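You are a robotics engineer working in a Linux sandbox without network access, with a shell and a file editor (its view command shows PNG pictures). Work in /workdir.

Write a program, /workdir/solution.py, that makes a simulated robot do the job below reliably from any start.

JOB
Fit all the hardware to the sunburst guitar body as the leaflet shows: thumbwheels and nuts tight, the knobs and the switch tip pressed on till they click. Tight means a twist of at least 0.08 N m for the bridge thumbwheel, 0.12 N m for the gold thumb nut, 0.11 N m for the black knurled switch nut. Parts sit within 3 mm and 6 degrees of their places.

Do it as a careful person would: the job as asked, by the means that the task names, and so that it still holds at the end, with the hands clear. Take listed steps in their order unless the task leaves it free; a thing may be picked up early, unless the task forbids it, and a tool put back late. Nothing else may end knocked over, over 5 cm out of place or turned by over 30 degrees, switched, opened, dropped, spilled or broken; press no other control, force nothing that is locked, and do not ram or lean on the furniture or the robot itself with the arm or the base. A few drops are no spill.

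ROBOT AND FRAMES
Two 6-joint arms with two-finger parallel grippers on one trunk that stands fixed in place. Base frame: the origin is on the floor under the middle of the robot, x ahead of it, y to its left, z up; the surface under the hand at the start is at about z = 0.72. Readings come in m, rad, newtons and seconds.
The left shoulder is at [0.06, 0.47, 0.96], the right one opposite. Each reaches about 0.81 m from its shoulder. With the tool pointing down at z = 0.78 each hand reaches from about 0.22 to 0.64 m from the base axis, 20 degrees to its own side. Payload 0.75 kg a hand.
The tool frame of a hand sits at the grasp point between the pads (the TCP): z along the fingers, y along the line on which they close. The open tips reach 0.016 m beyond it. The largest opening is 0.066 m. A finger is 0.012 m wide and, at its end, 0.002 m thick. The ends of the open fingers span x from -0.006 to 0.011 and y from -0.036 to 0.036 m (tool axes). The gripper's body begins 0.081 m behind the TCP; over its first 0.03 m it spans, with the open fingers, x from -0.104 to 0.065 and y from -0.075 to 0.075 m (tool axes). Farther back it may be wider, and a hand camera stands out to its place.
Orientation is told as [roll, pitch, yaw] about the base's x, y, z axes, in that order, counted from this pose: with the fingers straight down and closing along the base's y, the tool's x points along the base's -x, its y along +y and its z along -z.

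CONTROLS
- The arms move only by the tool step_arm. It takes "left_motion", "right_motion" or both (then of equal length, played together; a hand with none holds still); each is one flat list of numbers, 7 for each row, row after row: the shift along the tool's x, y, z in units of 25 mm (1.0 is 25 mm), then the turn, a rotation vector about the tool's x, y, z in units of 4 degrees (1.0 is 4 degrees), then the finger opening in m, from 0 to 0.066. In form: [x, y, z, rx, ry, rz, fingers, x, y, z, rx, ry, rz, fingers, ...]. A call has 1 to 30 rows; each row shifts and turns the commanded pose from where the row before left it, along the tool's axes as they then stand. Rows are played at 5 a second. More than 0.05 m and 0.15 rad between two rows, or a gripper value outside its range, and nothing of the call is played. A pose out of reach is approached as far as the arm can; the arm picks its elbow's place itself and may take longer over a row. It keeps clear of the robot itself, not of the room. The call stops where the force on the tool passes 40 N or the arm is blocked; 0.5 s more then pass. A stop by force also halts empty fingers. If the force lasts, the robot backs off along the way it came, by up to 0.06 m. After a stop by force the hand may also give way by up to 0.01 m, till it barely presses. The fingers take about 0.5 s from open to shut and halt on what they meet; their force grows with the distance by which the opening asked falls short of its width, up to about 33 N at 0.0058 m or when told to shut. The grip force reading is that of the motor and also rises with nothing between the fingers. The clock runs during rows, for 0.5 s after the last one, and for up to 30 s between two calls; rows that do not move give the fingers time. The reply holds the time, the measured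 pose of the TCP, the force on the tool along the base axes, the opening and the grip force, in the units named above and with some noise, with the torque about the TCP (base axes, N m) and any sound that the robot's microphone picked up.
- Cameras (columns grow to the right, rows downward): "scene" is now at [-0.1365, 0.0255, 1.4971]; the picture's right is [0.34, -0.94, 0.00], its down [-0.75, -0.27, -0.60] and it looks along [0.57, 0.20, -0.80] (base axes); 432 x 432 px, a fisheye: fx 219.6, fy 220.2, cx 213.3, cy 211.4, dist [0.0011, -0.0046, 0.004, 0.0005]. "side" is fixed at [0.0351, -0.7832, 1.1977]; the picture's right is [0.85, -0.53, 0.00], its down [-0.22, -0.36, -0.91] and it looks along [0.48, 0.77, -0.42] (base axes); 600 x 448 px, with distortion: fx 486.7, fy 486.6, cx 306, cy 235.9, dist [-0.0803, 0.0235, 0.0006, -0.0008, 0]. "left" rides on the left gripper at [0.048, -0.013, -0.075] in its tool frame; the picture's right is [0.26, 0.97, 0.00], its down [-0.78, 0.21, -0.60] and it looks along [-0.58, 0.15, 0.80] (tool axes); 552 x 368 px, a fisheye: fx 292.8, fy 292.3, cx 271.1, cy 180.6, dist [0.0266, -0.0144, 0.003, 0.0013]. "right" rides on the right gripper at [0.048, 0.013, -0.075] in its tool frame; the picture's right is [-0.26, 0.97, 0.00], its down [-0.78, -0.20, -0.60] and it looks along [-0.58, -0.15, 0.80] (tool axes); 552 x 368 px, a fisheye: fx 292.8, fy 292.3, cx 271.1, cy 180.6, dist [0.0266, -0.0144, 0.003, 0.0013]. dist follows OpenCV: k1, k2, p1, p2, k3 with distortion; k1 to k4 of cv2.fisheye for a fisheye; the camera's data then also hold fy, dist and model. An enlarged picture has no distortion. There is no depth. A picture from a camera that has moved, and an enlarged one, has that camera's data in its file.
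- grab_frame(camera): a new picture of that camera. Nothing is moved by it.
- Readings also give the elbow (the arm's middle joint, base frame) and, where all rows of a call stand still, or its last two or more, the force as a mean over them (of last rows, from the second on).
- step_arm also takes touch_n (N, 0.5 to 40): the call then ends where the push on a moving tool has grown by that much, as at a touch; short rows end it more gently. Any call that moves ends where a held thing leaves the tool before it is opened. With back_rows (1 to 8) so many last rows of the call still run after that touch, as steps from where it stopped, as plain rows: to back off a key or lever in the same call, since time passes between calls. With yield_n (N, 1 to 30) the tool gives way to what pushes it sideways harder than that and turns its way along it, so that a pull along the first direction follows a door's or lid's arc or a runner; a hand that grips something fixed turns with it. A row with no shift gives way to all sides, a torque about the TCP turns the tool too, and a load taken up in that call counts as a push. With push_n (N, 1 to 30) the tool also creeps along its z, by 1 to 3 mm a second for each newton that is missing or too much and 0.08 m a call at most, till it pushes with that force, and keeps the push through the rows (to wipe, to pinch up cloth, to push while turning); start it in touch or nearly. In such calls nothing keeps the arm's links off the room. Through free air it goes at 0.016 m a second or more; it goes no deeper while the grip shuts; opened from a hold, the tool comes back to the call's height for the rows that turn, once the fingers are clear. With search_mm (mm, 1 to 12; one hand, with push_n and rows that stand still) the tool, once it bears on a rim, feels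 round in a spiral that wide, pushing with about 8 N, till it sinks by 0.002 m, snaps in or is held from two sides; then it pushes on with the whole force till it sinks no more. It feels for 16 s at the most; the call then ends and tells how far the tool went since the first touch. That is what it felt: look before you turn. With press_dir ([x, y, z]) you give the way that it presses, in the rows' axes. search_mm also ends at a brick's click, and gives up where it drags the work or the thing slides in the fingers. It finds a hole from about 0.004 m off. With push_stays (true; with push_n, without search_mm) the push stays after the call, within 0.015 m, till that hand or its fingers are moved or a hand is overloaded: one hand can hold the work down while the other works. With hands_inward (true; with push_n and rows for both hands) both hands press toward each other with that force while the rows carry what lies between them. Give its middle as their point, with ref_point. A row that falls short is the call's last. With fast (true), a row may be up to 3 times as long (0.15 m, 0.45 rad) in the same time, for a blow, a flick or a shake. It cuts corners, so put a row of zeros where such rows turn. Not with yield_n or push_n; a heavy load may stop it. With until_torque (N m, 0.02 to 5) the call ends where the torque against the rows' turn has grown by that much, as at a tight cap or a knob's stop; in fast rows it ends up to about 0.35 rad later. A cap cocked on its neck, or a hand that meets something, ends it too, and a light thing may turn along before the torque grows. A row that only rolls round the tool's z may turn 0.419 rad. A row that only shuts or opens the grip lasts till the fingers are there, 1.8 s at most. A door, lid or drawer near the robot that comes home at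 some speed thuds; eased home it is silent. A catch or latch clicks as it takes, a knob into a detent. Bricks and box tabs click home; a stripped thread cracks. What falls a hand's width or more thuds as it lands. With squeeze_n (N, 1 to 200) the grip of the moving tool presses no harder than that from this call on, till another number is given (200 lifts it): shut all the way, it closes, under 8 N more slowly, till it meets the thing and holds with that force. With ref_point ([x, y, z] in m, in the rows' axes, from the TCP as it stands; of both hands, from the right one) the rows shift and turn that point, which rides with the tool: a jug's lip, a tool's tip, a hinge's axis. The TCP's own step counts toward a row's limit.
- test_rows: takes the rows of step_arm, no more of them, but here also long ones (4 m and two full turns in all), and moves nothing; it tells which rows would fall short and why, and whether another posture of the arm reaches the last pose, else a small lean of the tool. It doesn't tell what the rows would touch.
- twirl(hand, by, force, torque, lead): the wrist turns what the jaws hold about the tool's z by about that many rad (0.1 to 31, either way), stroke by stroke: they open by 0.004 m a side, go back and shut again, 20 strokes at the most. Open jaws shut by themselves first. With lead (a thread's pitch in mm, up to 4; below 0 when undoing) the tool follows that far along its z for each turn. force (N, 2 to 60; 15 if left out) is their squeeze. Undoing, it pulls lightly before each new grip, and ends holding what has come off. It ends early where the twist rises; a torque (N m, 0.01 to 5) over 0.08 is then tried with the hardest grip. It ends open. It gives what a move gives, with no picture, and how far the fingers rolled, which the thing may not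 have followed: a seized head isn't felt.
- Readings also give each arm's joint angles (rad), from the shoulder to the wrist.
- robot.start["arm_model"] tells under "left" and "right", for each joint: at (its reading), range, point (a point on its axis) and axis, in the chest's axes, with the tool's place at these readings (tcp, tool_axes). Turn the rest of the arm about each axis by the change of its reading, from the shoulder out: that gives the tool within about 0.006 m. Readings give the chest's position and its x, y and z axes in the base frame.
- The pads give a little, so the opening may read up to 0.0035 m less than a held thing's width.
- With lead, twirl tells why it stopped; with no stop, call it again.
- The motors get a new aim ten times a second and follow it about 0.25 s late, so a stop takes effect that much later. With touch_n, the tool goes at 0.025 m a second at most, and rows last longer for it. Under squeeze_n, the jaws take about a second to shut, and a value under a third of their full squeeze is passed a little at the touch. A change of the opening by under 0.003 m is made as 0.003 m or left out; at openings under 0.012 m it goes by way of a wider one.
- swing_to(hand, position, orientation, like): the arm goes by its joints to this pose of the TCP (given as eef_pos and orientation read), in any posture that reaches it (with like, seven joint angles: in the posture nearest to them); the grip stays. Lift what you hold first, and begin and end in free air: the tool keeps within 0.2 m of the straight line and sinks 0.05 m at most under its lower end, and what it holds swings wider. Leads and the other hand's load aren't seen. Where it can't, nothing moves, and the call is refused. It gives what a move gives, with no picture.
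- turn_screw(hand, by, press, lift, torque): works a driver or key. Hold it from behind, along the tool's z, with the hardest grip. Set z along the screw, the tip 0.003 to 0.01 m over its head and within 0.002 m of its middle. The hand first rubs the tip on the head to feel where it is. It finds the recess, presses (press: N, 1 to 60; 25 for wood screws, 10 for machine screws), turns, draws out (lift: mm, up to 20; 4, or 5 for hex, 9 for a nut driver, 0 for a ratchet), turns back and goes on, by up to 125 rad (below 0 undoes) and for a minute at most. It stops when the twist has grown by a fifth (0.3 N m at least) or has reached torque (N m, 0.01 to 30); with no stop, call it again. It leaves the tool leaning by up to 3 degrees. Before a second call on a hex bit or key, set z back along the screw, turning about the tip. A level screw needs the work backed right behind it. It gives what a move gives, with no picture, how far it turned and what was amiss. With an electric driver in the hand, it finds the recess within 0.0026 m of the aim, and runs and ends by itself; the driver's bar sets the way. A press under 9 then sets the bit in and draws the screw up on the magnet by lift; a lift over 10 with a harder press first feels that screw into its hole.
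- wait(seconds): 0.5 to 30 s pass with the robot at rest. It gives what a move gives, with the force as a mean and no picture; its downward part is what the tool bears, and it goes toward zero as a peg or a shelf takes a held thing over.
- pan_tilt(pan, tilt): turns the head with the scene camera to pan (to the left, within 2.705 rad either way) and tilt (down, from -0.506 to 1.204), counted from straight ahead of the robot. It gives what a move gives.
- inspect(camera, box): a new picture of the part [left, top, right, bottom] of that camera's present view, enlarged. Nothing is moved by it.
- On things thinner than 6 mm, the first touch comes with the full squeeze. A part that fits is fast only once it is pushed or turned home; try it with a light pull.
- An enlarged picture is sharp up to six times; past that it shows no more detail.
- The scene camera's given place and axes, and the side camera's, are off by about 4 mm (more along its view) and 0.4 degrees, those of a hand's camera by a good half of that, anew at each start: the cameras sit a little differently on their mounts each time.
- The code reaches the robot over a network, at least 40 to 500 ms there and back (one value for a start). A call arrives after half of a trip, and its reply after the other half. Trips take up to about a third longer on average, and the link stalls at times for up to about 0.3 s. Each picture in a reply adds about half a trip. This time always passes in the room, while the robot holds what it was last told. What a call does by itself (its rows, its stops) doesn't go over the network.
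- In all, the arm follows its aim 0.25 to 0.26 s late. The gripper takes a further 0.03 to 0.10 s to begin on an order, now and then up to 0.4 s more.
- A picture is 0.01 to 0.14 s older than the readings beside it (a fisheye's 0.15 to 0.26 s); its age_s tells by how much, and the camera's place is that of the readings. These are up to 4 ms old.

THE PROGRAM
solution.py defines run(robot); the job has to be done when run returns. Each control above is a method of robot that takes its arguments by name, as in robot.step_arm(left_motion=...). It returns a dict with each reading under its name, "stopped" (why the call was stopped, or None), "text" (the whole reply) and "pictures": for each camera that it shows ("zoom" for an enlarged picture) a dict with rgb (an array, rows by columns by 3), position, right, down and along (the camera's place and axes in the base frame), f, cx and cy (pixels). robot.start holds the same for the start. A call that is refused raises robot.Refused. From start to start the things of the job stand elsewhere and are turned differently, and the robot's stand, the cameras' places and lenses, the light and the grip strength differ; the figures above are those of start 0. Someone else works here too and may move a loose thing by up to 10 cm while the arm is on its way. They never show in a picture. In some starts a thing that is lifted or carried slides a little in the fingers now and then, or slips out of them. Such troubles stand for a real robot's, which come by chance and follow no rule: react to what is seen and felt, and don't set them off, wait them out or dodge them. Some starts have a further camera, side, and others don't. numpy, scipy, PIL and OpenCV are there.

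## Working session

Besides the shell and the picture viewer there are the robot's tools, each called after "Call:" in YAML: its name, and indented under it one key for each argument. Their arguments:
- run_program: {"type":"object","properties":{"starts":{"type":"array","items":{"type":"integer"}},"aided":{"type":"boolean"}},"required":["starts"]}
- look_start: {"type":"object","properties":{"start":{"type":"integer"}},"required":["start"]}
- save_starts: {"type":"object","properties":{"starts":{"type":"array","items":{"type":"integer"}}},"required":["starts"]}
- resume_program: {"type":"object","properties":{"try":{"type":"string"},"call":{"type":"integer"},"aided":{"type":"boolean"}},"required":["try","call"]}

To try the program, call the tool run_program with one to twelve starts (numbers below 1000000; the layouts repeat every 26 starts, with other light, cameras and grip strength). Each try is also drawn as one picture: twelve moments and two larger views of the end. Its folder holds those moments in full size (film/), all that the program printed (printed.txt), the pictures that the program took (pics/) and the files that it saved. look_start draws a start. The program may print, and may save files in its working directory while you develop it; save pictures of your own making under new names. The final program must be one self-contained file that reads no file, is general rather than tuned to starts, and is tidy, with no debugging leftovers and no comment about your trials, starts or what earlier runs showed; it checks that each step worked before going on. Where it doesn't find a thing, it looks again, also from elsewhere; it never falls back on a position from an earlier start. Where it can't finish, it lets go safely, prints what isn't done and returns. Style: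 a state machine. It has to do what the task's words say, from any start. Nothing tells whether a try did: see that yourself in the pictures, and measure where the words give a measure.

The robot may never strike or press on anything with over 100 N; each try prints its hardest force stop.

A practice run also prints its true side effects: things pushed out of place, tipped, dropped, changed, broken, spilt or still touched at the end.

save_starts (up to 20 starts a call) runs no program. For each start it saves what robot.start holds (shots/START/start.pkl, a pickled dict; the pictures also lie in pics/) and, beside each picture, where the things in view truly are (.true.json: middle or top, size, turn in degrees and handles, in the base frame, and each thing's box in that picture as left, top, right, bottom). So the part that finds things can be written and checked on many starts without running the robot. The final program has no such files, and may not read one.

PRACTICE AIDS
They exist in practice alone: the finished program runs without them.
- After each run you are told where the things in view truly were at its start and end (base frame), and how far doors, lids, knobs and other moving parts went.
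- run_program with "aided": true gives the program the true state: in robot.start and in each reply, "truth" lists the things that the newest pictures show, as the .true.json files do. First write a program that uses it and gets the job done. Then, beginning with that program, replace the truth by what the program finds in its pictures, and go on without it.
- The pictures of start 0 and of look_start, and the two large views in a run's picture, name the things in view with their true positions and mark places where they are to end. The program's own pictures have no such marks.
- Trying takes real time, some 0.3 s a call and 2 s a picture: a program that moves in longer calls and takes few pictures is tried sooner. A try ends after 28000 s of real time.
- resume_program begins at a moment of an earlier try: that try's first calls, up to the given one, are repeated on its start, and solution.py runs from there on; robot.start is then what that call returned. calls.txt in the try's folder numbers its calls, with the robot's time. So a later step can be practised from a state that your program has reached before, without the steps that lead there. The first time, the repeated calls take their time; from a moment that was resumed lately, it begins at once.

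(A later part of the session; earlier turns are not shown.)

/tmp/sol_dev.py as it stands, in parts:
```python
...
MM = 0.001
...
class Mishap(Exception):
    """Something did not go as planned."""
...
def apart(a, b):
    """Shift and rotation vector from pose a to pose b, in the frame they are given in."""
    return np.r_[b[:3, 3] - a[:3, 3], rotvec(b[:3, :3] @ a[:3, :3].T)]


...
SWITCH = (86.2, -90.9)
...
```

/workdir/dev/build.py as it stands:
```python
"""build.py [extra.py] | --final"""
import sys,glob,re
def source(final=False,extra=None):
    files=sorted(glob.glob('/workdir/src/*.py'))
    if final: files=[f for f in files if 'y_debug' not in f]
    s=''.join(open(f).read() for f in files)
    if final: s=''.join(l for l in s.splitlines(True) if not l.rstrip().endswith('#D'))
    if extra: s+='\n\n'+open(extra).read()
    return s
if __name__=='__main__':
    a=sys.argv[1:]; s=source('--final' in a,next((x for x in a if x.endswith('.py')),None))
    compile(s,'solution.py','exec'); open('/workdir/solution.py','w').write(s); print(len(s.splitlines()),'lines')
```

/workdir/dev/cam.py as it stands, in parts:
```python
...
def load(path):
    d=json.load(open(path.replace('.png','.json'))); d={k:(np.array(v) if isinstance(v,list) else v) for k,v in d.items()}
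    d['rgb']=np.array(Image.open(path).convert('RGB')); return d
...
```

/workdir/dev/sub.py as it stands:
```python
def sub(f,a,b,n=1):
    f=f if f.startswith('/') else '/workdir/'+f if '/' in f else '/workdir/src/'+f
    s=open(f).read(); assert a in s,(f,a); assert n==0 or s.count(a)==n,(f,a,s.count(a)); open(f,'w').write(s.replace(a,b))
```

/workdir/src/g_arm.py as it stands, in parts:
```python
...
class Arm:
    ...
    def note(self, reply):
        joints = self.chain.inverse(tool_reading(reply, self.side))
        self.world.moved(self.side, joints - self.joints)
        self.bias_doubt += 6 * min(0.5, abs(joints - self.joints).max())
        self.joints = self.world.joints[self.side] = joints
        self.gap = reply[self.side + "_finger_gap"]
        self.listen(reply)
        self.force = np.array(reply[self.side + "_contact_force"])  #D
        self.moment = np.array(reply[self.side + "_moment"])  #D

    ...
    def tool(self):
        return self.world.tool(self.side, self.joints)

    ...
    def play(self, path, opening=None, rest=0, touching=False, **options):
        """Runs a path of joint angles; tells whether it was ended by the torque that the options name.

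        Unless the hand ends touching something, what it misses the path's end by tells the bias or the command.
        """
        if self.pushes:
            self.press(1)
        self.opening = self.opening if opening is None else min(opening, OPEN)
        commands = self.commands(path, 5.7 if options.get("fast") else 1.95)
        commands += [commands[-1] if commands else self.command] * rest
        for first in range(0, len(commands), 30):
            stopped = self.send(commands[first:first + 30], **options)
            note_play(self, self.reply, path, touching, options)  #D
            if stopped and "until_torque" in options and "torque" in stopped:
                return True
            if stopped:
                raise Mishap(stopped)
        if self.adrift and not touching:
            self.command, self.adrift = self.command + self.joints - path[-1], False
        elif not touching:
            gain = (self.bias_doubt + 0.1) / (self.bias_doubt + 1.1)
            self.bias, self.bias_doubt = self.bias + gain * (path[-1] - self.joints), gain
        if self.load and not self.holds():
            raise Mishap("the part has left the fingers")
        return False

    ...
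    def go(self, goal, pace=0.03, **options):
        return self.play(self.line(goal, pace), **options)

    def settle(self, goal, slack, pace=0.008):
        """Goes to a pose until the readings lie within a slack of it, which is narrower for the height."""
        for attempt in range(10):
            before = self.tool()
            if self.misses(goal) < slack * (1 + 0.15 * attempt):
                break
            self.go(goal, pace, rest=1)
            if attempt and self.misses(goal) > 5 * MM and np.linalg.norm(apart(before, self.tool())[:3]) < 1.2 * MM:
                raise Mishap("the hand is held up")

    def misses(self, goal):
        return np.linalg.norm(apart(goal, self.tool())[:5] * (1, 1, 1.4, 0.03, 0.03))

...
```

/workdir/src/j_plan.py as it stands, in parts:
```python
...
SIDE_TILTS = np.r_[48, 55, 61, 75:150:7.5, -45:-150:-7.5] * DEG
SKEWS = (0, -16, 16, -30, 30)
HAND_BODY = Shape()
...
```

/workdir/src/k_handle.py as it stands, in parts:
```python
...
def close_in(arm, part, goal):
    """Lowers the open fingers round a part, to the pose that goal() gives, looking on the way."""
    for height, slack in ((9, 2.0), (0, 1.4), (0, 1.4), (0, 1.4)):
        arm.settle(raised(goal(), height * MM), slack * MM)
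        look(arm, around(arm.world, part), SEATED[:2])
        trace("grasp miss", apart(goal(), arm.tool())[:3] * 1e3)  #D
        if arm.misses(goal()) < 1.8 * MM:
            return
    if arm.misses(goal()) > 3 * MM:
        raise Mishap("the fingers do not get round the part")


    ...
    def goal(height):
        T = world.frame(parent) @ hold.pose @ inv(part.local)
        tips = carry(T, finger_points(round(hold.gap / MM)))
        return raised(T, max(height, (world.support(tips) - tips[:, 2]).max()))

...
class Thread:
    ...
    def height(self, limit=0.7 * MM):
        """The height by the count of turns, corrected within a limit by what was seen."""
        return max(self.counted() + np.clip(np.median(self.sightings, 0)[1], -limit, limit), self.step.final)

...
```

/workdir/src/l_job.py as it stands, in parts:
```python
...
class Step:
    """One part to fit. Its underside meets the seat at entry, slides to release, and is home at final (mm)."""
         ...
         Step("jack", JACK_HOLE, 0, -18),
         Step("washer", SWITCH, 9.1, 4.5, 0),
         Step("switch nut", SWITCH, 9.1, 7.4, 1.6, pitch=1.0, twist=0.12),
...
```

```bash
cd /workdir; cat > /tmp/e1.py <<'EOF'
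exec(open('/workdir/dev/sub.py').read())
sub('j_plan.py','SKEWS = (0, -16, 16, -30, 30)','SKEWS = (0, -16, 16, -30, 30, -45, 45, -58, 58)')
sub('l_job.py','Step("washer", SWITCH, 9.1, 4.5, 0)','Step("washer", SWITCH, 9.1, 6.5, 0)')
sub('g_arm.py','''        self.gap = reply[self.side + "_finger_gap"]
''','''        self.gap, self.leans = reply[self.side + "_finger_gap"], reply[self.side + "_contact_force"][2] > 8
''')
sub('g_arm.py','''        elif not touching:
            gain''','''        elif not touching and not self.leans:
            gain''')
sub('g_arm.py','''        """Goes to a pose until the readings lie within a slack of it, which is narrower for the height."""
        for attempt in range(10):
            before = self.tool()
            if self.misses(goal) < slack * (1 + 0.15 * attempt):
                break
            self.go(goal, pace, rest=1)
            if attempt and self.misses(goal) > 5 * MM and np.linalg.norm(apart(before, self.tool())[:3]) < 1.2 * MM:
                raise Mishap("the hand is held up")
''','''        """Goes to a pose until the readings lie within a slack of it, or the fingertips rest on something close to it."""
        for attempt in range(10):
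            before = self.tool()
            if self.misses(goal) < slack * (1 + 0.15 * attempt) or attempt and self.leans:
                break
            self.go(goal, pace, rest=1)
            stuck = attempt and np.linalg.norm(apart(before, self.tool())[:3]) < 1.2 * MM
            if (stuck or self.leans) and self.misses(goal) > 5 * MM:
                raise Mishap("the hand is held up")
''')
sub('k_handle.py','''        if arm.misses(goal()) < 1.8 * MM:
            return
''','''        if arm.misses(goal()) < (4.5 if arm.leans else 1.8) * MM:
            return
''')
EOF
python3 /tmp/e1.py; cat dev/sub.py; cat dev/hooks.py; cat src/y_debug.py; cat dev/go.sh; cat dev/plan.py; cat dev/det.py
```

```text
def sub(f,a,b,n=1):
    f=f if f.startswith('/') else '/workdir/'+f if '/' in f else '/workdir/src/'+f
    s=open(f).read(); assert a in s,(f,a); assert n==0 or s.count(a)==n,(f,a,s.count(a)); open(f,'w').write(s.replace(a,b))
_carry = Job.carry
def _dev_carry(self):
    arm, name, n = self.arm, self.part.kind.name, experiment()
    if name in FLAT.get(n, []):
        FLAT[n].remove(name); see_held(arm, self.part); trace("DEV put aside"); self.put_aside(); return State.PLAN
    todo = DROP.get(n, {})
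    if name in todo:
        share = todo.pop(name); world = self.world; here = arm.tool()
        goal = here.copy(); goal[:2, 3] += share * (world.body()[:2, 3] - (0.06, 0) - here[:2, 3]); goal[2, 3] = world.body()[2, 3] + 0.06
        up = here.copy(); up[2, 3] = goal[2, 3]
        arm.play(arm.line(up) + arm.line(goal, start=up)); load = arm.load
        arm.let_go(arm.gap + 6 * MM); arm.play([], 0.0, rest=2, touching=True); arm.load = load
        trace("DEV dropped at", (inv(world.board()) @ world.pose_of(self.part))[:3, 3] * 1e3); raise Mishap("dev drop")
    return _carry(self)
Job.carry = _dev_carry
import pickle, time, os
np.set_printoptions(precision=1, suppress=True, linewidth=220)
_log = [None]
def _fmt(v):
    if isinstance(v, (float, np.floating)): return "%.3g" % v if abs(v) < 100 else "%.0f" % v
    if isinstance(v, (list, tuple)): return "(" + " ".join(_fmt(u) for u in v) + ")"
    return str(v)
def trace(*a):
    if _log[0] is None: _log[0] = open("log.txt", "a", buffering=1)
    print(*[_fmt(v) for v in a], file=_log[0])
_KNOWN = ("clock", "left_", "right_", "chest", "head pan")
def extra(reply):
    return " | ".join(l for l in reply["text"].split("\n") if l.strip() and not l.startswith(_KNOWN) and "joints allow" not in l and not l.startswith(("stops so far", "stopped")))
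_count = [0]
def keep_picture(view, world, tag=""):
    _count[0] += 1; view.number = _count[0]
    trace("picture", view.number, view.camera, float(view.focus[0]), tag)
    os.makedirs("v", exist_ok=True)
    d = {k: v for k, v in view.__dict__.items() if k not in ("smooth", "maps", "rgb")}
    d["png"] = cv2.imencode(".png", view.rgb, [cv2.IMWRITE_PNG_COMPRESSION, 1])[1]
    d["all_joints"] = dict(world.joints); d["tracked"] = world.parts.index(world.tracked) if world.tracked in world.parts else None
    parts = [{k: (v.name if k == "kind" else v) for k, v in p.__dict__.items() if k != "find"} for p in world.parts]
    pickle.dump((d, world.x, world.cov, world.mount, None, parts, tag), open("v/%04d.pkl" % view.number, "wb"))
def overlay(sights, x, scale=1):
    im = np.ascontiguousarray(sights[0].view.rgb.copy())
    im = (255 * (im / 255.) ** .75).astype(np.uint8)
    if scale != 1: im = cv2.resize(im, None, fx=scale, fy=scale, interpolation=cv2.INTER_CUBIC)
    for s in sights:
        uv = s.edges(s.place(x))[1]
        for u in (uv + .5) * scale - .5: cv2.circle(im, tuple(int(round(c * 8)) for c in u), 6, (0, 255, 0), -1, cv2.LINE_AA, 3)
    return im
def show(sights, x, tag=""):
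    if not sights: return
    im = overlay(sights, x); n = getattr(sights[0].view, "number", 0)
    cv2.putText(im, "%d %s %s" % (n, tag, " ".join("%.2f" % s.match for s in sights)), (3, 14), 0, .5, (0, 255, 255), 1)
    os.makedirs("o", exist_ok=True); cv2.imwrite("o/%04d_%s.jpg" % (n, tag.replace(" ", "_")), im[..., ::-1], [cv2.IMWRITE_JPEG_QUALITY, 88])
def note_update(world, sights, doubt, x):
    s = sights[0]; a, b = s.place(world.x), s.place(x); c = inv(a)[:3, :3]
    p = getattr(s, "pivot", a[:3, 3]); moved = carry(b @ inv(a), p) - p
    names = {id(world.body_shape): "body", id(world.board_shape): "board", id(world.fittings): "fit", id(world.hardware): "hw"}
    trace("  update", getattr(s.view, "number", 0), "doubt", doubt, " ".join("%s %.2f/%d" % (names.get(id(t.shape), "part"), t.match, t.length) for t in sights), "by", c @ moved * 1e3, rotvec(inv(a) @ b) / DEG)
def experiment():
    return int(os.getcwd().rsplit("start", 1)[1])
def note_play(arm, reply, path, touching, options):
    n = len(path)
    if time.time() - _t0 > CAP: raise TimeUp()
    trace(arm.side[0].upper(), "t", reply["clock"], "rows", n, "touch" if touching else "miss", apart(arm.world.tool(arm.side, path[-1]), arm.tool()) * 1e3 if n else "", "F", arm.force, "Mz %.2f" % arm.moment[2], "gap", arm.gap * 1e3, "grip", reply[arm.side + "_grip_force"], (reply["stopped"] or "")[:150], options or "", extra(reply))
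import traceback
GROUPS = {"A": ("thumbwheel", "bridge"), "B": ("tailpiece", "thumb nut"), "C": ("black pickup", "copper coil", "cream pickup", "pickup ring", "coil cover"),
          "D": ("amber knob", "black knob", "jack"), "E": ("washer", "switch nut", "switch tip")}
def dev_steps(steps):
    want = DEV.get(experiment())
    if want is None: return steps
    if isinstance(want, str): return [s for s in steps if any(s.kind.name in GROUPS[g] for g in want)]
    return [steps[i] for i in want]
def dev_go_on(job):
    job.tries = 0
    if job.part and job.part.parent in SIDES: job.world.parts.remove(job.part)
    return job.step is not None
_t0 = time.time()
def note_state(job, state):
    trace("STATE", state.name, job.step.kind.name if job.step else "", "tries", job.tries, "real", time.time() - _t0, "cpu", time.process_time(), "pic", _count[0])
def note_mishap(job, state, mishap):
    trace("MISHAP", state.name, mishap)
    if not isinstance(mishap, Mishap): traceback.print_exc(); trace(traceback.format_exc())
def note_status(world, part):
    T = inv(world.body()) @ world.pose_of(part); at = min((s.at for s in STEPS if s.kind is part.kind), key=lambda a: np.linalg.norm(a - T[:2, 3]))
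    trace("STATUS xyz", (T[:3, 3] - (*at, 0)) * 1e3, "axis", T[:2, 2] / DEG, "yaw", wrap(heading(T), math.pi) / DEG, "q", part.quality)
def note_stock(world):
    trace("STOCK", len(world.parts), "; ".join("%s %s %s %d q%.2f" % (p.kind.name, p.parent[:3], np.round(p.local[:3, 3] * 1e3).astype(int), lean(p.local) / DEG, p.find.quality) for p in world.loose() if p.find.quality < 0.62 or lean(p.local) > 0.1 or p.parent == "body"))
def note_plan(job):
    h = job.hold
    if not h: return trace("PLAN none", job.part.local[:3, 3] * 1e3)
    trace("PLAN", job.part.kind.name, h.arm.side, "from", job.part.parent, job.part.local[:3, 3] * 1e3, "lean", lean(job.part.local) / DEG, "cost", h.cost, getattr(job.route, "cost", 0), "tilt", math.acos(-h.grasp.tool[2, 2]) / DEG, "exact", h.grasp.exact, "skew", h.skew / DEG, "gap", h.gap * 1e3, "arc", 0 if h.bearings is None else (h.bearings[0] - h.bearings[1]) / DEG)
def note_check(job, seen):
    T = job.part.local
    trace("CHECK", job.step.kind.name, "seen", seen, "q", job.part.quality, "xyz", (T[:3, 3] - (*job.step.at, 0)) * 1e3, "axis", T[:2, 2] / DEG, "yaw", wrap(heading(T), math.pi) / DEG, "fastened", job.fastened())
DEV = {}
CAP = 1e9
class TimeUp(BaseException): pass
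def run(robot):
    try: Job(robot).run()
    except TimeUp: print("time up")
def note_picture(arm, part):
    if SHOTS: arm.picture(zoom_box(arm.world, arm.side, arm.tool() @ arm.world.lens(arm.side), around(arm.world, part), 110, 1.25))
SHOTS = False
#!/bin/bash
# go.sh 'DEV dict' [extra code file]
cd /workdir; echo "DEV = $1" > /tmp/devx.py; [ -n "$2" ] && cat $2 >> /tmp/devx.py; python3 dev/build.py /tmp/devx.py; python3 -m pyflakes solution.py 2>/dev/null | head
exec(open('/workdir/dev/lib.py').read())
import json,time
from multiprocessing import Pool
SEL=pickle.load(open('/tmp/sel.pkl','rb'))
class FakeRobot:
    start=START
def one(run):
    job=Job.__new__(Job); w=World(START); n=tags(run)['tile'][-1][0]; x=load_view(run,n+1)[1].x
    for name in ('board','body'): w.x[w.at[name]]=x[w.at[name]]
    arms=[Arm(FakeRobot,w,s) for s in SIDES]; w.parts=[Part(KINDS[k],'board',T,None) for k,T in SEL[run]]; out=[]; t0=time.time()
    for step in STEPS:
        parts=w.loose(step.kind)
        if not parts: out.append(step.kind.name+':missing'); continue
        part=parts[0]; txt=step.kind.name[:7]+':'
        for k in range(5):
            r=Route(w,arms,part,step); h=r.first_hold()
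            if not h: txt+='NONE'; break
            txt+='%s%d%s(%.0f)'%(h.arm.side[0].upper(),math.acos(-h.grasp.tool[2,2])/DEG+.5,'s' if h.skew else '' if h.grasp.exact else 'i',r.cost)
            way=r.next_stop(h.arm,h.grasp)
            if not way: txt+='NOWAY'; break
            stop,h2=way
            if stop.step:
                if step.pitch: txt+='/%d'%((h2.bearings[0]-h2.bearings[1])/DEG+.5)
                break
            txt+='>' if stop.parent=='body' else '>b'; part.parent,part.local=stop.parent,h2.pose
        else: txt+='LOOP'
        out.append(txt); part.fitted,part.parent,part.local=True,'body',step.place(step.final)
    print(run,np.round(w.body()[:2,3],3),'%.0fs'%(time.time()-t0),' '.join(out),flush=True)
if __name__=='__main__':
    np.set_printoptions(precision=3)
    Pool(2).map(one,[r for r in SEL if len(sys.argv)<2 or r.split('start')[1] in sys.argv[1:]],1)
exec(open('/workdir/dev/lib.py').read())
exec(open('/workdir/dev/exp.py').read().split('def setup')[0])
import json,time,collections
from multiprocessing import Pool
def truth(run):
    T={}
    for f in glob.glob('/workdir/shots/%s/pics/*true.json'%run.split('start')[1]):
        for t in json.load(open(f))['things']: T[tuple(t['centre'])]=t
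    return list(T.values())
def one(run):
    t0=time.time(); tiles=[]; w=World(START); ims=[]
    for n,p in tags(run)['tile']:
        x=load_view(run,n+1)[1].x; v,w=load_view(run,n,w); w.x=x; w.parts=[]; w.balance_colours(v); tiles.append(Tile(w,v))
    take_stock(w,tiles,list(KINDS.values())); t1=time.time()-t0; dd=doubtful(w); take_stock(w,tiles,dd,True); dt=time.time()-t0
    T=truth(run); W=np.array([t['centre'] for t in T if 'washer' in t['name']][0]); B=np.r_[W[:2]+(.088,.2756),.729]; msg=[]
    for t in T:
        k=NAMES[t['name']]; c=[(np.linalg.norm((e:=(carry(f.local,f.kind.middle)+B-t['centre'])*1e3)[:2]),e,f) for f in w.parts if f.kind.name==k]
        d,e,f=min(c,key=lambda a:a[0]) if c else (99,0,None)
        if d>5.5 or abs(e[2])>3 or abs(lean(f.local)/DEG-t['tilt'])>10: msg.append('%s %s %s/%s q%s;'%(k,np.round(e) if f else '-',f and round(lean(f.local)/DEG),t['tilt'],f and round(f.find.quality,2)))
    good=[(p.kind.name,p.find.quality,p.find.views) for p in w.parts]; bad=[]
    for f in w.finds:
        if not any(p.kind is f.kind and f.overlaps(Solids().add([p.kind.hull],p.find.pose)) for p in w.parts):
            bad.append((f.kind.name,f.quality,not any(f.overlaps(Solids().add([p.kind.hull],p.find.pose)) for p in w.parts)))
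    for p in w.parts:
        f=p.find
        if f.kind.name in ('switch tip',) or lean(f.pose)>.2 or f.quality<.6:
            s=f.sights[int(np.argmax(f.fits))]; v=s.view; S=s.place(f.x); c=carry(S,f.kind.middle); u=v.project(c); k=65/(max(.022,f.kind.radius*1.2)/c[2]*v.focus[0]); M=np.array([[k,0,65-k*u[0]],[0,k,65-k*u[1]]]); im=cv2.warpAffine(v.rgb,M,(130,130),flags=cv2.INTER_CUBIC)
            for u in s.edges(S)[1][::2]: cv2.circle(im,tuple(int(c) for c in M@np.r_[u,1]),0,(0,255,0),-1)
            cv2.putText(im,'%s %.2f %d %.1f'%(run[9:],f.quality,lean(f.pose)/DEG,f.views),(2,10),0,.4,(255,255,255)); cv2.putText(im,f.kind.name,(2,125),0,.4,(255,255,255)); ims.append(im)
    print(run,len(w.parts),'%.0f %.0f s'%(t1,dt),len(dd),len(w.finds),*msg,flush=True); return good,bad,ims,[(p.kind.name,p.local) for p in w.parts]
if __name__=='__main__':
    np.set_printoptions(precision=2)
    runs=sorted(r for r in os.listdir('runs') if r.startswith(sys.argv[1])); R=Pool(2).map(one,runs,1)
    good=sum((r[0] for r in R),[]); bad=sum((r[1] for r in R),[])
    for k in KINDS: print(k.ljust(13),'good',np.percentile([g[1] for g in good if g[0]==k],[0,20,50]),'bad any %.2f free %.2f'%(max([b[1] for b in bad if b[0]==k]+[0]),max([b[1] for b in bad if b[0]==k and b[2]]+[0])))
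    sheet(sum((r[2] for r in R),[]),cols=12); pickle.dump({run:r[3] for run,r in zip(runs,R)},open('/tmp/sel.pkl','wb'))
```

```bash
cd /workdir; cat dev/lib.py; ls runs | tail -40; ls shots | tr '\n' ' '; df -h /workdir | tail -1
```

```text
import sys,os; sys.path.insert(0,'/workdir/dev')
os.environ['OPENBLAS_NUM_THREADS']='1'
import build
open('/tmp/sol_dev.py','w').write(build.source()); exec(compile(build.source(),'/tmp/sol_dev.py','exec'))
import glob
from PIL import Image
_log[0]=sys.stdout
START=pickle.load(open('/workdir/shots/0/start.pkl','rb'))
def sheet(ims,out='/tmp/m1.png',cols=3,w=None):
    if w: ims=[cv2.resize(i,(w,i.shape[0]*w//i.shape[1]),interpolation=cv2.INTER_AREA) for i in ims]
    H=max(i.shape[0] for i in ims); W=max(i.shape[1] for i in ims); M=np.zeros((H*((len(ims)+cols-1)//cols),W*cols,3),np.uint8)
    for k,i in enumerate(ims): M[k//cols*H:k//cols*H+i.shape[0],k%cols*W:k%cols*W+i.shape[1]]=i
    Image.fromarray(M).save(out)
def load_view(run,n,world=None):
    d,x,cov,mount,balance,parts,tag=pickle.load(open(f'/workdir/runs/{run}/v/{n:04d}.pkl','rb'))
    w=world or World(START); w.x,w.cov,w.mount=x,cov,mount
    v=View.__new__(View); v.__dict__.update(d); v.rgb=cv2.imdecode(d['png'],1); del v.png; v.maps={}; v.tag=tag
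    v.smooth=cv2.GaussianBlur(v.rgb.astype(np.float32),(0,0),.8)
    if 'Part' in globals():
        w.parts=[]
        for p in parts:
            q=Part.__new__(Part); q.__dict__.update(p); q.kind=KINDS[p['kind']]; w.parts.append(q)
        w.joints=d.get('all_joints',{}); w.tracked=w.parts[d['tracked']] if d.get('tracked') is not None else None
    return v,w
def tags(run):
    out={}
    for l in open(f'/workdir/runs/{run}/log.txt'):
        if l.startswith('TAG'):
            a=l.replace('[',' ').replace(']',' ').split(); out.setdefault(a[2],[]).append((int(a[1]),np.array(a[3:6],float)*MM))
    return out
def crop(v,w,p,r,size=330,gamma=.75):
    c=carry(inv(w.eye(v)),p); u=v.project(c); k=size/2/(r/c[2]*v.focus[0]); M=np.array([[k,0,size/2-k*u[0]],[0,k,size/2-k*u[1]]])
    return (255*(cv2.warpAffine(v.rgb,M,(size,size),flags=cv2.INTER_CUBIC)/255.)**gamma).astype(np.uint8),M
025_start29
025_start30
025_start32
025_start33
025_start34
025_start35
025_start36
025_start37
025_start38
025_start55
025_start56
026_start28
026_start29
026_start30
026_start32
026_start33
026_start34
026_start35
026_start36
026_start37
026_start38
026_start39
026_start55
027_start28
028_start14
028_start15
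028_start16
028_start17
028_start18
028_start19
028_start20
028_start21
028_start22
028_start23
028_start24
028_start25
029_start21
029_start23
029_start24
029_start25
0 1 10 11 12 13 2 3 4 5 6 7 8 9 /dev/vda        252G   18G   64G  22% /
```

Call:
save_starts:
  starts: [14,15,16,17,18,19,20,21,22,23,24,25]

```text
shots/14: start.pkl, pics/000_scene.true.json, pics/000_right.true.json, pics/000_left.true.json, pics/000_side.true.json
shots/15: start.pkl, pics/000_scene.true.json, pics/000_right.true.json, pics/000_left.true.json, pics/000_side.true.json
shots/16: start.pkl, pics/000_scene.true.json, pics/000_right.true.json, pics/000_left.true.json, pics/000_side.true.json
shots/17: start.pkl, pics/000_scene.true.json, pics/000_right.true.json, pics/000_left.true.json, pics/000_side.true.json
shots/18: start.pkl, pics/000_scene.true.json, pics/000_right.true.json, pics/000_left.true.json, pics/000_side.true.json
shots/19: start.pkl, pics/000_scene.true.json, pics/000_right.true.json, pics/000_left.true.json, pics/000_side.true.json
shots/20: start.pkl, pics/000_scene.true.json, pics/000_right.true.json, pics/000_left.true.json, pics/000_side.true.json
shots/21: start.pkl, pics/000_scene.true.json, pics/000_right.true.json, pics/000_left.true.json, pics/000_side.true.json
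shots/22: start.pkl, pics/000_scene.true.json, pics/000_right.true.json, pics/000_left.true.json, pics/000_side.true.json
shots/23: start.pkl, pics/000_scene.true.json, pics/000_right.true.json, pics/000_left.true.json, pics/000_side.true.json
shots/24: start.pkl, pics/000_scene.true.json, pics/000_right.true.json, pics/000_left.true.json, pics/000_side.true.json
shots/25: start.pkl, pics/000_scene.true.json, pics/000_right.true.json, pics/000_left.true.json, pics/000_side.true.json
```

```bash
cd /workdir; cat src/e_vision.py
```

```text
# ---------------------------------------------------------------- vision

def features(rgb):
    """Redness, yellowness and brightness, scaled so that steps in each count about alike."""
    total = rgb.sum(-1) + 30
    return np.stack([3 * (rgb[..., 0] - rgb[..., 1]) / total, 6 * (rgb[..., 1] - rgb[..., 2]) / total,
                     0.35 * np.log(total / 400)], -1)


def sample(image, uv, border=cv2.BORDER_CONSTANT):
    grid = np.ascontiguousarray(uv.reshape(len(uv), -1, 2), np.float32)
    values = cv2.remap(image, grid, None, cv2.INTER_LINEAR, borderMode=border)
    return values.reshape(uv.shape[:-1] + image.shape[2:])


class View:
    """A picture with its lens, and the camera's pose as the robot reads it."""

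    def __init__(self, picture, camera):
        self.camera = camera
        self.rgb = picture["rgb"]
        self.size = np.array(self.rgb.shape[1::-1])
        self.focus = np.array([picture["f"], picture.get("fy", picture["f"])], np.float32)
        self.centre = np.array([picture["cx"], picture["cy"]], np.float32)
        self.fisheye = [float(k) for k in picture["dist"]] if picture.get("model") == "fisheye" else None
        u, _, v = np.linalg.svd(np.array([picture["right"], picture["down"], picture["along"]]).T)
        self.read = pose(u @ v, picture["position"])
        self.joints, self.gap = None, 0.0
        self.tint(1.0)

    def tint(self, balance):
        self.smooth = cv2.GaussianBlur(self.rgb.astype(np.float32) * np.float32(balance), (0, 0), 0.8)
        self.maps = {}

    def bend(self, angle):
        k, square = self.fisheye, angle * angle
        return 1 + square * (k[0] + square * (k[1] + square * (k[2] + square * k[3])))

    def project(self, points):
        if self.fisheye:
            off = np.hypot(points[..., 0], points[..., 1]) + 1e-9
            angle = np.arctan2(off, points[..., 2])
            scale = angle * self.bend(np.minimum(angle, 1.5)) / off
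        else:
            scale = 1 / np.maximum(points[..., 2], 1e-4)
        return points[..., :2] * scale[..., None] * self.focus + self.centre

    def rays(self, uv):
        xy = (uv - self.centre) / self.focus
        if not self.fisheye:
            return unit(np.concatenate([xy, np.ones(xy.shape[:-1] + (1,))], -1))
        angle = off = np.linalg.norm(xy, axis=-1, keepdims=True) + 1e-9
        for _ in range(5):
            angle = off / self.bend(angle)
        return np.concatenate([xy * np.sin(angle) / off, np.cos(angle)], -1)

    def inside(self, uv, margin=3):
        return ((uv > margin) & (uv < self.size - 1 - margin)).all(-1)

    def pixel_map(self, kind, level):
        """Halved level times: the direction of edges as a doubled angle, or the likeness to a colour."""
        if (kind, level) not in self.maps:
            if level and kind != "features":
                found = cv2.pyrDown(self.pixel_map(kind, level - 1))
            elif kind == "features":
                found = features(self.smooth)
            elif kind == "edges":
                f = cv2.GaussianBlur(self.pixel_map("features", 0), (0, 0), 1.0)
                gx, gy = cv2.Sobel(f, -1, 1, 0, scale=0.5), cv2.Sobel(f, -1, 0, 1, scale=0.5)
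                xx, xy, yy = dot(gx, gx), dot(gx, gy), dot(gy, gy)
                found = np.stack([xx - yy, 2 * xy], -1) / (xx + yy + 0.13 ** 2)[..., None]
            else:
                found = colour_likeness(self.pixel_map("features", 0), kind)
            self.maps[kind, level] = found.astype(np.float32)
        return self.maps[kind, level]

    def look_up(self, kind, level, uv):
        return sample(self.pixel_map(kind, level), uv / 2 ** level)


class Sight:
    """A shape in a view. place(x) is its pose in the camera's frame for the state x."""

    def __init__(self, view, shape, place, screens=None, slack=0.08 * MM):
        self.view, self.shape, self.place, self.slack = view, shape, place, slack
        self.screens = screens or Solids()
        self.match = self.length = 0.0

    def motion(self, x, active):
        """How the shape moves in the camera's frame with each entry of the state."""
        back, D = inv(self.place(x)), np.zeros((6, len(x)))
        for i in active:
            moved = self.place(x + 1e-6 * (np.arange(len(x)) == i)) @ back
            D[:, i] = np.r_[moved[:3, 3], rotvec(moved)] / 1e-6
        return D

    def shown(self, T, points, margin):
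        keep = np.flatnonzero(self.view.inside(self.view.project(points), margin))
        return keep[~Solids().add(self.shape.solids, T, -0.15 * MM).joined(self.screens).hide(points[keep])]

    def edges(self, T, margin=3):
        """Visible edge samples: points, pixels, normals and lengths in the picture, colour steps."""
        edges, R = self.shape.edges, T[:3, :3]
        points = carry(T, edges[:, :3])
        tangent, a, b = (edges[:, i:i + 3] @ R.T for i in (3, 6, 9))
        ray, radius = unit(points), edges[:, 12]
        face_a, face_b = dot(a, ray), dot(b, ray)
        across = np.cross(ray, tangent)
        length = edges[:, 13] * np.linalg.norm(across, axis=1)
        silhouette = face_a * face_b < 0
        across = unit(across) * np.where(silhouette & (dot(across, a + b) > 0), 1, -1)[:, None]
        crease = (np.maximum(face_a, face_b) < -0.1) & (radius < 0.7 * MM)
        crease &= ~edges[:, 14:].any(1) | (face_a == face_b)
        out = np.where(crease[:, None], unit(a + b), across)
        bulge = 1 + 0.5 * radius ** 2 / dot(points, points)
        points = points + out * (radius * bulge)[:, None]
        keep = np.flatnonzero(crease | silhouette)
        keep = keep[self.shown(T, points[keep], margin)]
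        points, across = points[keep], across[keep]
        self.kept = keep  #D
        uv = self.view.project(points)
        along = (self.view.project(points + 1e-5 * np.cross(ray[keep], across)) - uv) / 1e-5
        normal = unit(np.c_[along[:, 1], -along[:, 0]])
        return points, uv, normal, length[keep] * np.linalg.norm(along, axis=1), edges[keep, 14:]

    def patches(self, T, margin=3):
        """Visible patches: points, areas in square pixels, colours."""
        patches = self.shape.patches
        points = carry(T, patches[:, :3])
        facing = -dot(patches[:, 3:6] @ T[:3, :3].T, unit(points))
        keep = np.flatnonzero(facing > 0.05)
        keep = keep[self.shown(T, points[keep], margin)]
        area = patches[:, 6] * facing * self.view.focus[0] ** 2 / dot(points, points)
        return points[keep], area[keep], patches[keep, 7].astype(int)

    def quality(self, x):
        """The share of the edges that were found, with a bonus for patches that have their colours."""
        points, area, colours = self.patches(self.place(x))
        if not len(points):
            return self.match
        f = features(sample(self.view.smooth, self.view.project(points)))
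        coloured = sum(colour_likeness(f[colours == c], c) @ area[colours == c] for c in set(colours))
        return self.match + 0.6 * coloured / area.sum()

    def measure(self, x, reach):
        """Finds the colour steps within reach of each edge sample, along its normal."""
        points, uv, normal, length, contrast = self.edges(self.place(x))
        self.length, self.match = length.sum(), 0.0
        if len(points) < 4:
            return False
        here = dot(uv, normal)
        slope = np.stack([dot(self.view.project(points + e), normal) - here for e in np.eye(3) * 1e-6], 1) / 1e-6
        self.rows, self.pivot = np.hstack([slope, np.cross(points, slope)]), points.mean(0)
        self.noise = np.hypot(0.5, self.slack * np.linalg.norm(slope, axis=1))
        self.share, self.lengths = np.minimum(length / 5, 1), length
        steps = np.arange(-reach - 3, reach + 3.1, 0.75)
        sideways = np.c_[-normal[:, 1], normal[:, 0]] * np.clip(length / 3, 0.7, 2.5)[:, None]
        line = uv[:, None] + steps[:, None] * normal[:, None]
        profile = sum(sample(self.view.smooth, line + k * sideways[:, None], cv2.BORDER_REPLICATE)
                      for k in (-1, 0, 1)) / 3
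        f = features(profile)
        change = f[:, 4:] - f[:, :-4]
        strength = np.where(contrast.any(1)[:, None], dot(change, unit(contrast)[:, None]),
                            np.linalg.norm(change, axis=-1))
        peak = np.zeros_like(strength)
        peak[:, 2:-2] = np.where((strength[:, 2:-2] >= strength[:, 1:-3]) & (strength[:, 2:-2] > strength[:, 3:-1]),
                                 strength[:, 2:-2], 0)
        best = np.argsort(-peak, axis=1)[:, :4]
        index = np.arange(len(points))[:, None]
        found = np.maximum(peak[index, best] - 0.03, 0)
        self.strength = found ** 2 / (found ** 2 + 0.08 ** 2)
        middle = np.clip(best, 2, peak.shape[1] - 3) + 2
        window = middle[..., None] + np.arange(-2, 3)
        jump = profile[index, middle + 2] - profile[index, middle - 2]
        rise = dot(profile[index[..., None], window + 1] - profile[index[..., None], window - 1], jump[:, :, None])
        rise = np.maximum(rise - 0.4 * rise.max(-1, keepdims=True), 0) + 1e-9
        self.offsets = dot(rise, steps[window]) / rise.sum(-1)
        self.drawn = uv, normal  #D
        return True

    def evidence(self, twist, width):
        """Information and pull on the shape's twist, from the steps near where the edges are expected."""
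        miss = self.offsets - (self.rows @ twist)[:, None]
        sigma = np.hypot(width, self.noise)
        weight = self.strength * np.exp(-0.5 * (miss / sigma[:, None]) ** 2)
        total = weight.sum(1)
        target = dot(weight, self.offsets) / (total + 1e-9)
        weighted = self.rows.T * (self.share * total / (total + 0.25) / (self.noise ** 2 + 0.25 * width ** 2))
        self.hits = (self.strength * np.exp(-0.5 * (miss / (1.3 * self.noise[:, None])) ** 2)).max(1)
        self.match = self.hits @ self.lengths / self.length
        about = np.eye(6)
        about[:3, 3:] = np.cross(np.eye(3), self.pivot)
        floor = about @ spread(0.5 * self.slack / MM, 0.02) @ about.T
        information = weighted @ self.rows
        damp = np.linalg.inv(np.eye(6) + information @ floor)
        return damp @ information, damp @ weighted @ target


def refine(sights, mean, cov, start=None, reaches=(7, 4)):
    """Updates a Gaussian state so that the sights' edges lie on the steps in their pictures."""
    x, identity = (mean if start is None else start).copy(), np.eye(len(mean))
    motions = [sight.motion(x, np.flatnonzero(np.diag(cov))) for sight in sights]
    gain = identity
    for reach in reaches:
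        seen = [(sight, D) for sight, D in zip(sights, motions) if sight.measure(x, reach)]
        step = np.zeros(len(x))
        for width in reach * np.array([0.5, 0.35, 0.22, 0.12, 0.06]):
            information, pull = 0 * identity, np.zeros(len(x))
            for sight, D in seen:
                H, g = sight.evidence(D @ step, width)
                information, pull = information + D.T @ H @ D, pull + D.T @ g
            gain = np.linalg.inv(identity + cov @ information)
            step = gain @ (cov @ pull + mean - x)
        x += step
    cov = gain @ cov
    return x, (cov + cov.T) / 2


def twisted(points, twists):
    """The points under each of many twists about the origin."""
    angle = np.linalg.norm(twists[:, 3:], axis=1)[:, None, None] + 1e-9
    K = np.cross(np.eye(3), twists[:, None, 3:]) / angle
    R = np.eye(3) + np.sin(angle) * K + (1 - np.cos(angle)) * K @ K
    return points.astype(np.float32) @ R.transpose(0, 2, 1).astype(np.float32) + twists[:, None, :3].astype(np.float32)


def search(sight, mean, cov, colour=1.0, tries=250):
    """Searches a Gaussian state, coarse to fine, for the place where a shape's edges and colours fit."""
    view, T = sight.view, sight.place(mean)
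    points, uv, normal, length, _ = sight.edges(T, margin=-40)
    if len(points) < 4:
        return mean
    thin = slice(None, None, 1 + len(points) // 220)
    points, normal, length = points[thin], normal[thin], length[thin]
    doubled = np.c_[normal[:, 0] ** 2 - normal[:, 1] ** 2, 2 * normal.prod(1)] * (length / length.sum())[:, None]
    spots, area, colours = sight.patches(T, margin=-40)
    thin = slice(None, None, 1 + len(spots) // 200)
    spots, area, colours = spots[thin], area[thin] / (area[thin].sum() + 1e-9), colours[thin]
    pivot, D = points.mean(0), sight.motion(mean, np.flatnonzero(np.diag(cov)))
    D[:3] += np.cross(D[3:].T, pivot).T
    values, vectors = np.linalg.eigh(D @ cov @ D.T)
    live = values > 1e-11
    basis, back = vectors[:, live] * np.sqrt(values[live]), vectors[:, live] / np.sqrt(values[live])
    cloud = np.vstack([points, spots]) - pivot
    random = np.random.default_rng(1)
    centre, root = np.zeros(live.sum()), np.eye(live.sum())
    for turn in range(9):
        draws = centre + random.standard_normal((tries * (3 if turn == 0 else 1), len(centre))) @ root.T
        draws[0] = centre
        moved = twisted(cloud, draws @ basis.T) + pivot.astype(np.float32)
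        uv = view.project(moved)
        scatter = np.median(np.linalg.norm(uv[1:40, ::5] - uv[0, ::5], axis=-1))
        level = int(np.clip(math.log2(max(scatter, 1e-3) / 4), 0, 3))
        score = dot(view.look_up("edges", level, uv[:, :len(points)]), doubled).sum(1) * 1.5 ** level
        for kind in np.unique(colours) if colour else ():
            these = np.flatnonzero(colours == kind)
            score += colour * view.look_up(kind, level, uv[:, len(points) + these]) @ area[these]
        score -= 0.004 * dot(draws, draws)
        elite = draws[np.argsort(-score)[:tries // 10]]
        centre = elite[:6].mean(0)
        root = np.linalg.cholesky(0.8 * (elite - centre).T @ (elite - centre) / len(elite) + 0.2 * root @ root.T)
        if scatter < 2.5:
            break
    return mean + cov @ D.T @ back @ centre
```

```bash
cd /workdir; cat > /tmp/t5.py <<'EOF'
import json,glob
for s in range(26):
    T={}
    for f in glob.glob('/workdir/shots/%d/pics/*true.json'%s):
        for t in json.load(open(f))['things']: T[tuple(t['centre'])]=t
    T=list(T.values()); W=[t['centre'] for t in T if 'washer' in t['name']]
    print(s,len(T),'board %.3f %.3f'%(W[0][0]+.088,W[0][1]+.2756) if W else '', [(t['name'][:14],t['centre'],t['tilt']) for t in T if t['tilt']>5 or t['centre'][2]-t['size'][2]/2<0.726 and t['size'][0]<.2])
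EOF
python3 /tmp/t5.py | cut -c1-330
```

```text
0 16 board 0.473 0.021 [('gold thumb nut', [0.289, -0.257, 0.726], 0), ('amber speed kn', [0.29, -0.365, 0.732], 30)]
1 16 board 0.473 0.071 [('amber speed kn', [0.291, -0.269, 0.733], 31)]
2 16 board 0.423 -0.079 [('amber speed kn', [0.23, -0.4, 0.727], 0)]
3 16 board 0.523 0.121 []
4 16 board 0.573 -0.079 [('amber speed kn', [0.392, -0.354, 0.732], 33)]
5 16 board 0.473 0.021 [('bridge thumbwh', [0.283, -0.259, 0.723], 0), ('amber speed kn', [0.283, -0.313, 0.727], 0)]
6 16 board 0.523 0.071 [('gold thumb nut', [0.341, -0.224, 0.726], 0)]
7 16 board 0.423 -0.029 [('bridge thumbwh', [0.24, -0.296, 0.723], 0), ('gold thumb nut', [0.241, -0.393, 0.726], 0)]
8 16 board 0.523 -0.029 [('bridge thumbwh', [0.332, -0.398, 0.723], 0), ('amber speed kn', [0.34, -0.301, 0.732], 30)]
9 16 board 0.573 -0.029 []
10 16 board 0.423 0.071 [('gold thumb nut', [0.238, -0.265, 0.726], 0), ('amber speed kn', [0.229, -0.199, 0.732], 90)]
11 16 board 0.573 -0.029 []
12 16 board 0.523 -0.029 [('barrel jack', [0.539, -0.495, 0.729], 77), ('bridge thumbwh', [0.339, -0.333, 0.723], 0), ('amber speed kn', [0.332, -0.421, 0.727], 0)]
13 16 board 0.473 -0.029 [('barrel jack', [0.419, -0.494, 0.729], 77), ('bridge thumbwh', [0.287, -0.385, 0.723], 0)]
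14 16 board 0.423 0.021 []
15 16 board 0.573 0.021 [('amber speed kn', [0.391, -0.356, 0.732], 30)]
16 16 board 0.473 -0.029 [('amber speed kn', [0.28, -0.292, 0.727], 0)]
17 16 board 0.573 0.021 [('white coil cov', [0.398, 0.415, 0.736], 16)]
18 16 board 0.523 -0.029 [('gold thumb nut', [0.334, -0.404, 0.726], 0)]
19 16 board 0.423 0.071 [('bridge thumbwh', [0.232, -0.215, 0.723], 0)]
20 16 board 0.523 0.021 [('gold thumb nut', [0.337, -0.298, 0.726], 0), ('amber speed kn', [0.33, -0.347, 0.732], 90)]
21 16 board 0.473 0.021 [('gold thumb nut', [0.29, -0.249, 0.726], 0), ('bridge thumbwh', [0.292, -0.306, 0.729], 90), ('amber speed kn', [0.291, -0.352, 0.732], 30)]
22 16 board 0.523 0.071 [('six-saddle bri', [0.333, -0.247, 0.727], 90)]
23 16 board 0.473 0.121 []
24 16 board 0.423 0.021 [('bridge thumbwh', [0.231, -0.282, 0.723], 0), ('amber speed kn', [0.231, -0.348, 0.727], 0)]
25 16 board 0.373 0.121 [('gold thumb nut', [0.218, -0.342, 0.727], 89), ('amber speed kn', [0.187, -0.204, 0.727], 0)]
```

```bash
cd /workdir; for s in 14 15 16 17 18 19 20 21 22 23 24 25; do echo -n "$s: "; grep -m1 STOCK runs/028_start$s/log.txt | cut -c1-330; done
```

```text
14: STOCK 20 bridge boa [  95 -310    1] 0 q0.61; switch tip boa [ -58 -297    5] 90 q0.79; jack boa [ -62 -425    0] 0 q0.58; black knob boa [-103 -347    0] 1 q0.58
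15: STOCK 20 amber knob boa [-180 -376   -3] 29 q0.77; black pickup boa [ 19 286   1] 0 q0.55; switch tip boa [  16 -264    5] 89 q0.65
16: STOCK 20 switch tip boa [-167 -286    5] 89 q0.77; jack boa [ -88 -445    0] 0 q0.58
17: STOCK 20 coil cover boa [-176  395    0] 14 q0.95; switch tip boa [ 115 -338    5] 89 q0.86; black knob boa [-180 -432   -5] 31 q0.61; black knob boa [-189 -284   -9] 1 q0.50
18: STOCK 20 bridge boa [  95 -310    0] 0 q0.60; jack boa [-103 -431    0] 0 q0.59; switch tip boa [  82 -280    5] 88 q0.58
19: STOCK 20 switch tip boa [-178 -363    5] 89 q0.86
20: STOCK 20 bridge boa [  95 -310    0] 0 q0.60; amber knob boa [-187 -367    3] 89 q0.71; black knob boa [  19 -455    3] 86 q0.66; switch tip boa [ 132 -363    5] 89 q0.59; black knob boa [ -90 -329    0] 0 q0.55; switch nut boa [  83 -268    0] 0 q0.55
21: STOCK 19 amber knob boa [-180 -372   -4] 30 q0.80; switch tip boa [ -68 -392    5] 89 q0.82; cream pickup boa [ 97 318   1] 2 q0.57; amber knob boa [ 114 -272    0] 0 q0.56; black knob boa [-127 -321    0] 3 q0.55; switch nut boa [  -9 -318    0] 0 q0.57
22: STOCK 19 black knob boa [-166 -489    6] 179 q0.72; switch tip boa [  22 -360    5] 89 q0.70; switch nut boa [  45 -273    0] 1 q0.52
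23: STOCK 20 switch tip boa [ 121 -275    5] 89 q0.75; bridge boa [  95 -310    0] 0 q0.55; black knob boa [ -85 -458    3] 86 q0.62; jack boa [   5 -419    0] 0 q0.58; black knob boa [   6 -338    0] 1 q0.60
24: STOCK 20 switch tip boa [ -51 -387    5] 89 q0.80; bridge boa [  93 -295    1] 0 q0.58
25: STOCK 19 black knob boa [  -1 -459    3] 86 q0.80; switch tip boa [  -5 -341    5] 89 q0.81; jack boa [  46 -408    0] 0 q0.62; cream pickup boa [115 315   1] 0 q0.52; thumb nut boa [-157 -456   -1] 90 q0.60
```

```bash
cd /workdir; grep -E "STATE|MISHAP|STOCK|PLAN|WAY|HELD|LYING|CHECK" runs/028_start22/log.txt | awk '/STATE PLAN bridge/{f=1} f' | head -50 | cut -c1-220; cat runs/028_start22/printed.txt | head -30; cat shots/22/pics/000_right.true.json | python3 -c "
import json,sys
for t in json.load(sys.stdin)['things']:
    if 'bridge' in t['name']: print(t)"
```

```text
STATE PLAN bridge tries 0 real 1633 cpu 61.9 pic 137
STATE SEARCH bridge tries 1 real 1633 cpu 61.9 pic 137
STOCK 19 black knob boa [-166 -489    6] 179 q0.72; switch tip boa [  22 -360    5] 89 q0.70; switch nut boa [  45 -273    0] 1 q0.52
STOCK 19 black knob boa [-166 -489    6] 179 q0.72; switch tip boa [  22 -360    5] 89 q0.70; switch nut boa [  45 -273    0] 0 q0.55
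STOCK 19 black knob boa [-166 -489    6] 179 q0.72; switch tip boa [  22 -360    5] 89 q0.70; switch nut boa [  45 -273    0] 0 q0.55
STOCK 19 black knob boa [-166 -489    6] 179 q0.73; switch tip boa [  21 -360    5] 89 q0.63; switch nut boa [  46 -273    0] 1 q0.52
STOCK 19 black knob boa [-166 -489    6] 179 q0.73; switch tip boa [  21 -360    5] 89 q0.63; switch nut boa [  46 -273    0] 1 q0.52
STOCK 19 black knob boa [-166 -489    6] 179 q0.73; switch tip boa [  21 -360    5] 89 q0.63; switch nut boa [  46 -273    0] 1 q0.52
STOCK 19 black knob boa [-166 -489    6] 179 q0.73; switch tip boa [  21 -360    5] 89 q0.63; switch nut boa [  45 -273    0] 0 q0.56
STOCK 19 black knob boa [-166 -489    6] 179 q0.73; copper coil boa [-77 281   0] 0 q0.56; jack boa [ -90 -420   -1] 1 q0.58; switch tip boa [  20 -360    5] 89 q0.63; switch nut boa [  45 -273    0] 0 q0.56
STOCK 18 black knob boa [-166 -489    6] 179 q0.73; copper coil boa [-77 281   0] 0 q0.56; amber knob boa [  68 -335    0] 0 q0.58; switch tip boa [  29 -346    5] 90 q0.53; switch nut boa [  45 -273    0] 1 q0.49
STOCK 18 amber knob boa [  68 -335    0] 0 q0.58; black knob boa [-166 -488    6] 176 q0.58; switch tip boa [  29 -346    5] 90 q0.53; switch nut boa [  45 -273    0] 1 q0.49; black knob boa [-150  226   14] 90 q0.46
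STOCK 17 switch tip boa [  28 -346    5] 90 q0.65; amber knob boa [  68 -335    0] 0 q0.58; switch nut boa [  45 -273    0] 1 q0.49; black knob boa [-150  226   14] 90 q0.46
STOCK 17 switch tip boa [  28 -346    5] 90 q0.65; amber knob boa [  68 -335    0] 0 q0.58; switch nut boa [  45 -273    0] 1 q0.49; black knob boa [-150  226   14] 90 q0.46
STATE GIVE_UP bridge tries 1 real 2253 cpu 179 pic 227
STATE NEXT bridge tries 0 real 2266 cpu 179 pic 227
STATE PLAN thumb nut tries 0 real 2266 cpu 179 pic 227
PLAN thumb nut right from board [ -61.4 -334.    -0.1] lean 0.134 cost 0.368 8.07 tilt 15 exact True skew 0 gap 27.8 arc 0
STATE PICK thumb nut tries 1 real 2266 cpu 180 pic 227
LYING thumb nut board True 1 [1.4 0.7 1.1 5.9 1.9 0. ]
STATE CARRY thumb nut tries 1 real 2299 cpu 180 pic 231
HELD 14.9 [ 1.7 -0.  -0.6 21.7 -1.  -5.8] 0.947
WAY body 0.531 7.2 [-90. -80.   0.]
STATE PLAN thumb nut tries 1 real 2325 cpu 181 pic 234
PLAN thumb nut left from body [-90. -80.   0.] lean 0 cost 0.618 4.21 tilt 15 exact True skew 0 gap 27.8 arc 0
STATE PICK thumb nut tries 2 real 2325 cpu 181 pic 234
LYING thumb nut body True 0.849 [ 2.1  1.1  0.7 -2.1 -1.9 -0.1]
STATE CARRY thumb nut tries 2 real 2360 cpu 181 pic 238
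HELD 14.3 [ 1.  -0.1 -0.2 -5.4  2.9  1.4] 0.93
WAY goal 3.6 0 [-41.1 149.2  21.3]
STATE INSERT thumb nut tries 2 real 2362 cpu 182 pic 239
STATE RELEASE thumb nut tries 2 real 2482 cpu 182 pic 245
STATE CHECK thumb nut tries 2 real 2486 cpu 182 pic 245
CHECK thumb nut seen True q 0.8 xyz [ 0.4 -0.3 21.3] axis [0.3 0.2] yaw -71.7 fastened False
STATE REGRIP thumb nut tries 3 real 2490 cpu 182 pic 247
PLAN thumb nut left from body [-40.7 148.9  21.3] lean 0.384 cost 2.96 4.21 tilt 0 exact True skew 0 gap 23.8 arc 282
STATE SCREW thumb nut tries 3 real 2517 cpu 183 pic 251
STATE CHECK thumb nut tries 3 real 3195 cpu 186 pic 267
CHECK thumb nut seen True q 0.88 xyz [ 0.1 -0.1 15.4] axis [-0.2  0.2] yaw 1.72e-05 fastened True
STATE NEXT thumb nut tries 3 real 3201 cpu 186 pic 269
STATE PLAN thumb nut tries 0 real 3201 cpu 186 pic 269
PLAN thumb nut right from board [  66.3 -424.6   -0.3] lean 0.594 cost 0.38 9.22 tilt 15 exact True skew 0 gap 27.8 arc 0
STATE PICK thumb nut tries 1 real 3201 cpu 187 pic 269
LYING thumb nut board False 0 [0. 0. 0. 0. 0. 0.]
STATE SEARCH thumb nut tries 2 real 3220 cpu 187 pic 271
STOCK 17 switch tip boa [  29 -346    5] 90 q0.61; jack boa [ -91 -419    0] 1 q0.45; black knob boa [-150  226   14] 90 q0.46
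STATE PLAN thumb nut tries 2 real 3247 cpu 194 pic 275
PLAN thumb nut right from board [  89.6 -375.7   -0.1] lean 0.66 cost 0.329 9.14 tilt 15 exact True skew 0 gap 27.8 arc 0
STATE PICK thumb nut tries 3 real 3247 cpu 194 pic 275
LYING thumb nut board True 1 [-1.1  0.1  0.1 -3.  -2.6  0. ]
Fitted: thumbwheel
Fitted: thumbwheel
Fitted: tailpiece
Not done: bridge, thumb nut, thumb nut, black pickup, copper coil, cream pickup, pickup ring, pickup ring, coil cover, amber knob, amber knob, black knob, black knob, jack, washer, switch nut, switch tip
Fitted: thumb nut
Fitted: thumb nut
Fitted: black pickup
{'name': 'six-saddle bridge', 'centre': [0.333, -0.247, 0.727], 'size': [0.014, 0.09, 0.014], 'yaw': -2.0, 'tilt': 90, 'foot_top_z': [0.72, 0.734], 'box': [139, 47, 206, 80]}
{'name': 'bridge thumbwheel', 'centre': [0.637, -0.258, 0.732], 'size': [0.019, 0.019, 0.006], 'yaw': 63.0, 'tilt': 0, 'foot_top_z': [0.729, 0.735], 'box': [238, 228, 248, 237]}
{'name': 'bridge thumbwheel', 'centre': [0.432, -0.273, 0.732], 'size': [0.019, 0.019, 0.006], 'yaw': -177.0, 'tilt': 0, 'foot_top_z': [0.729, 0.735], 'box': [176, 128, 190, 142]}
```

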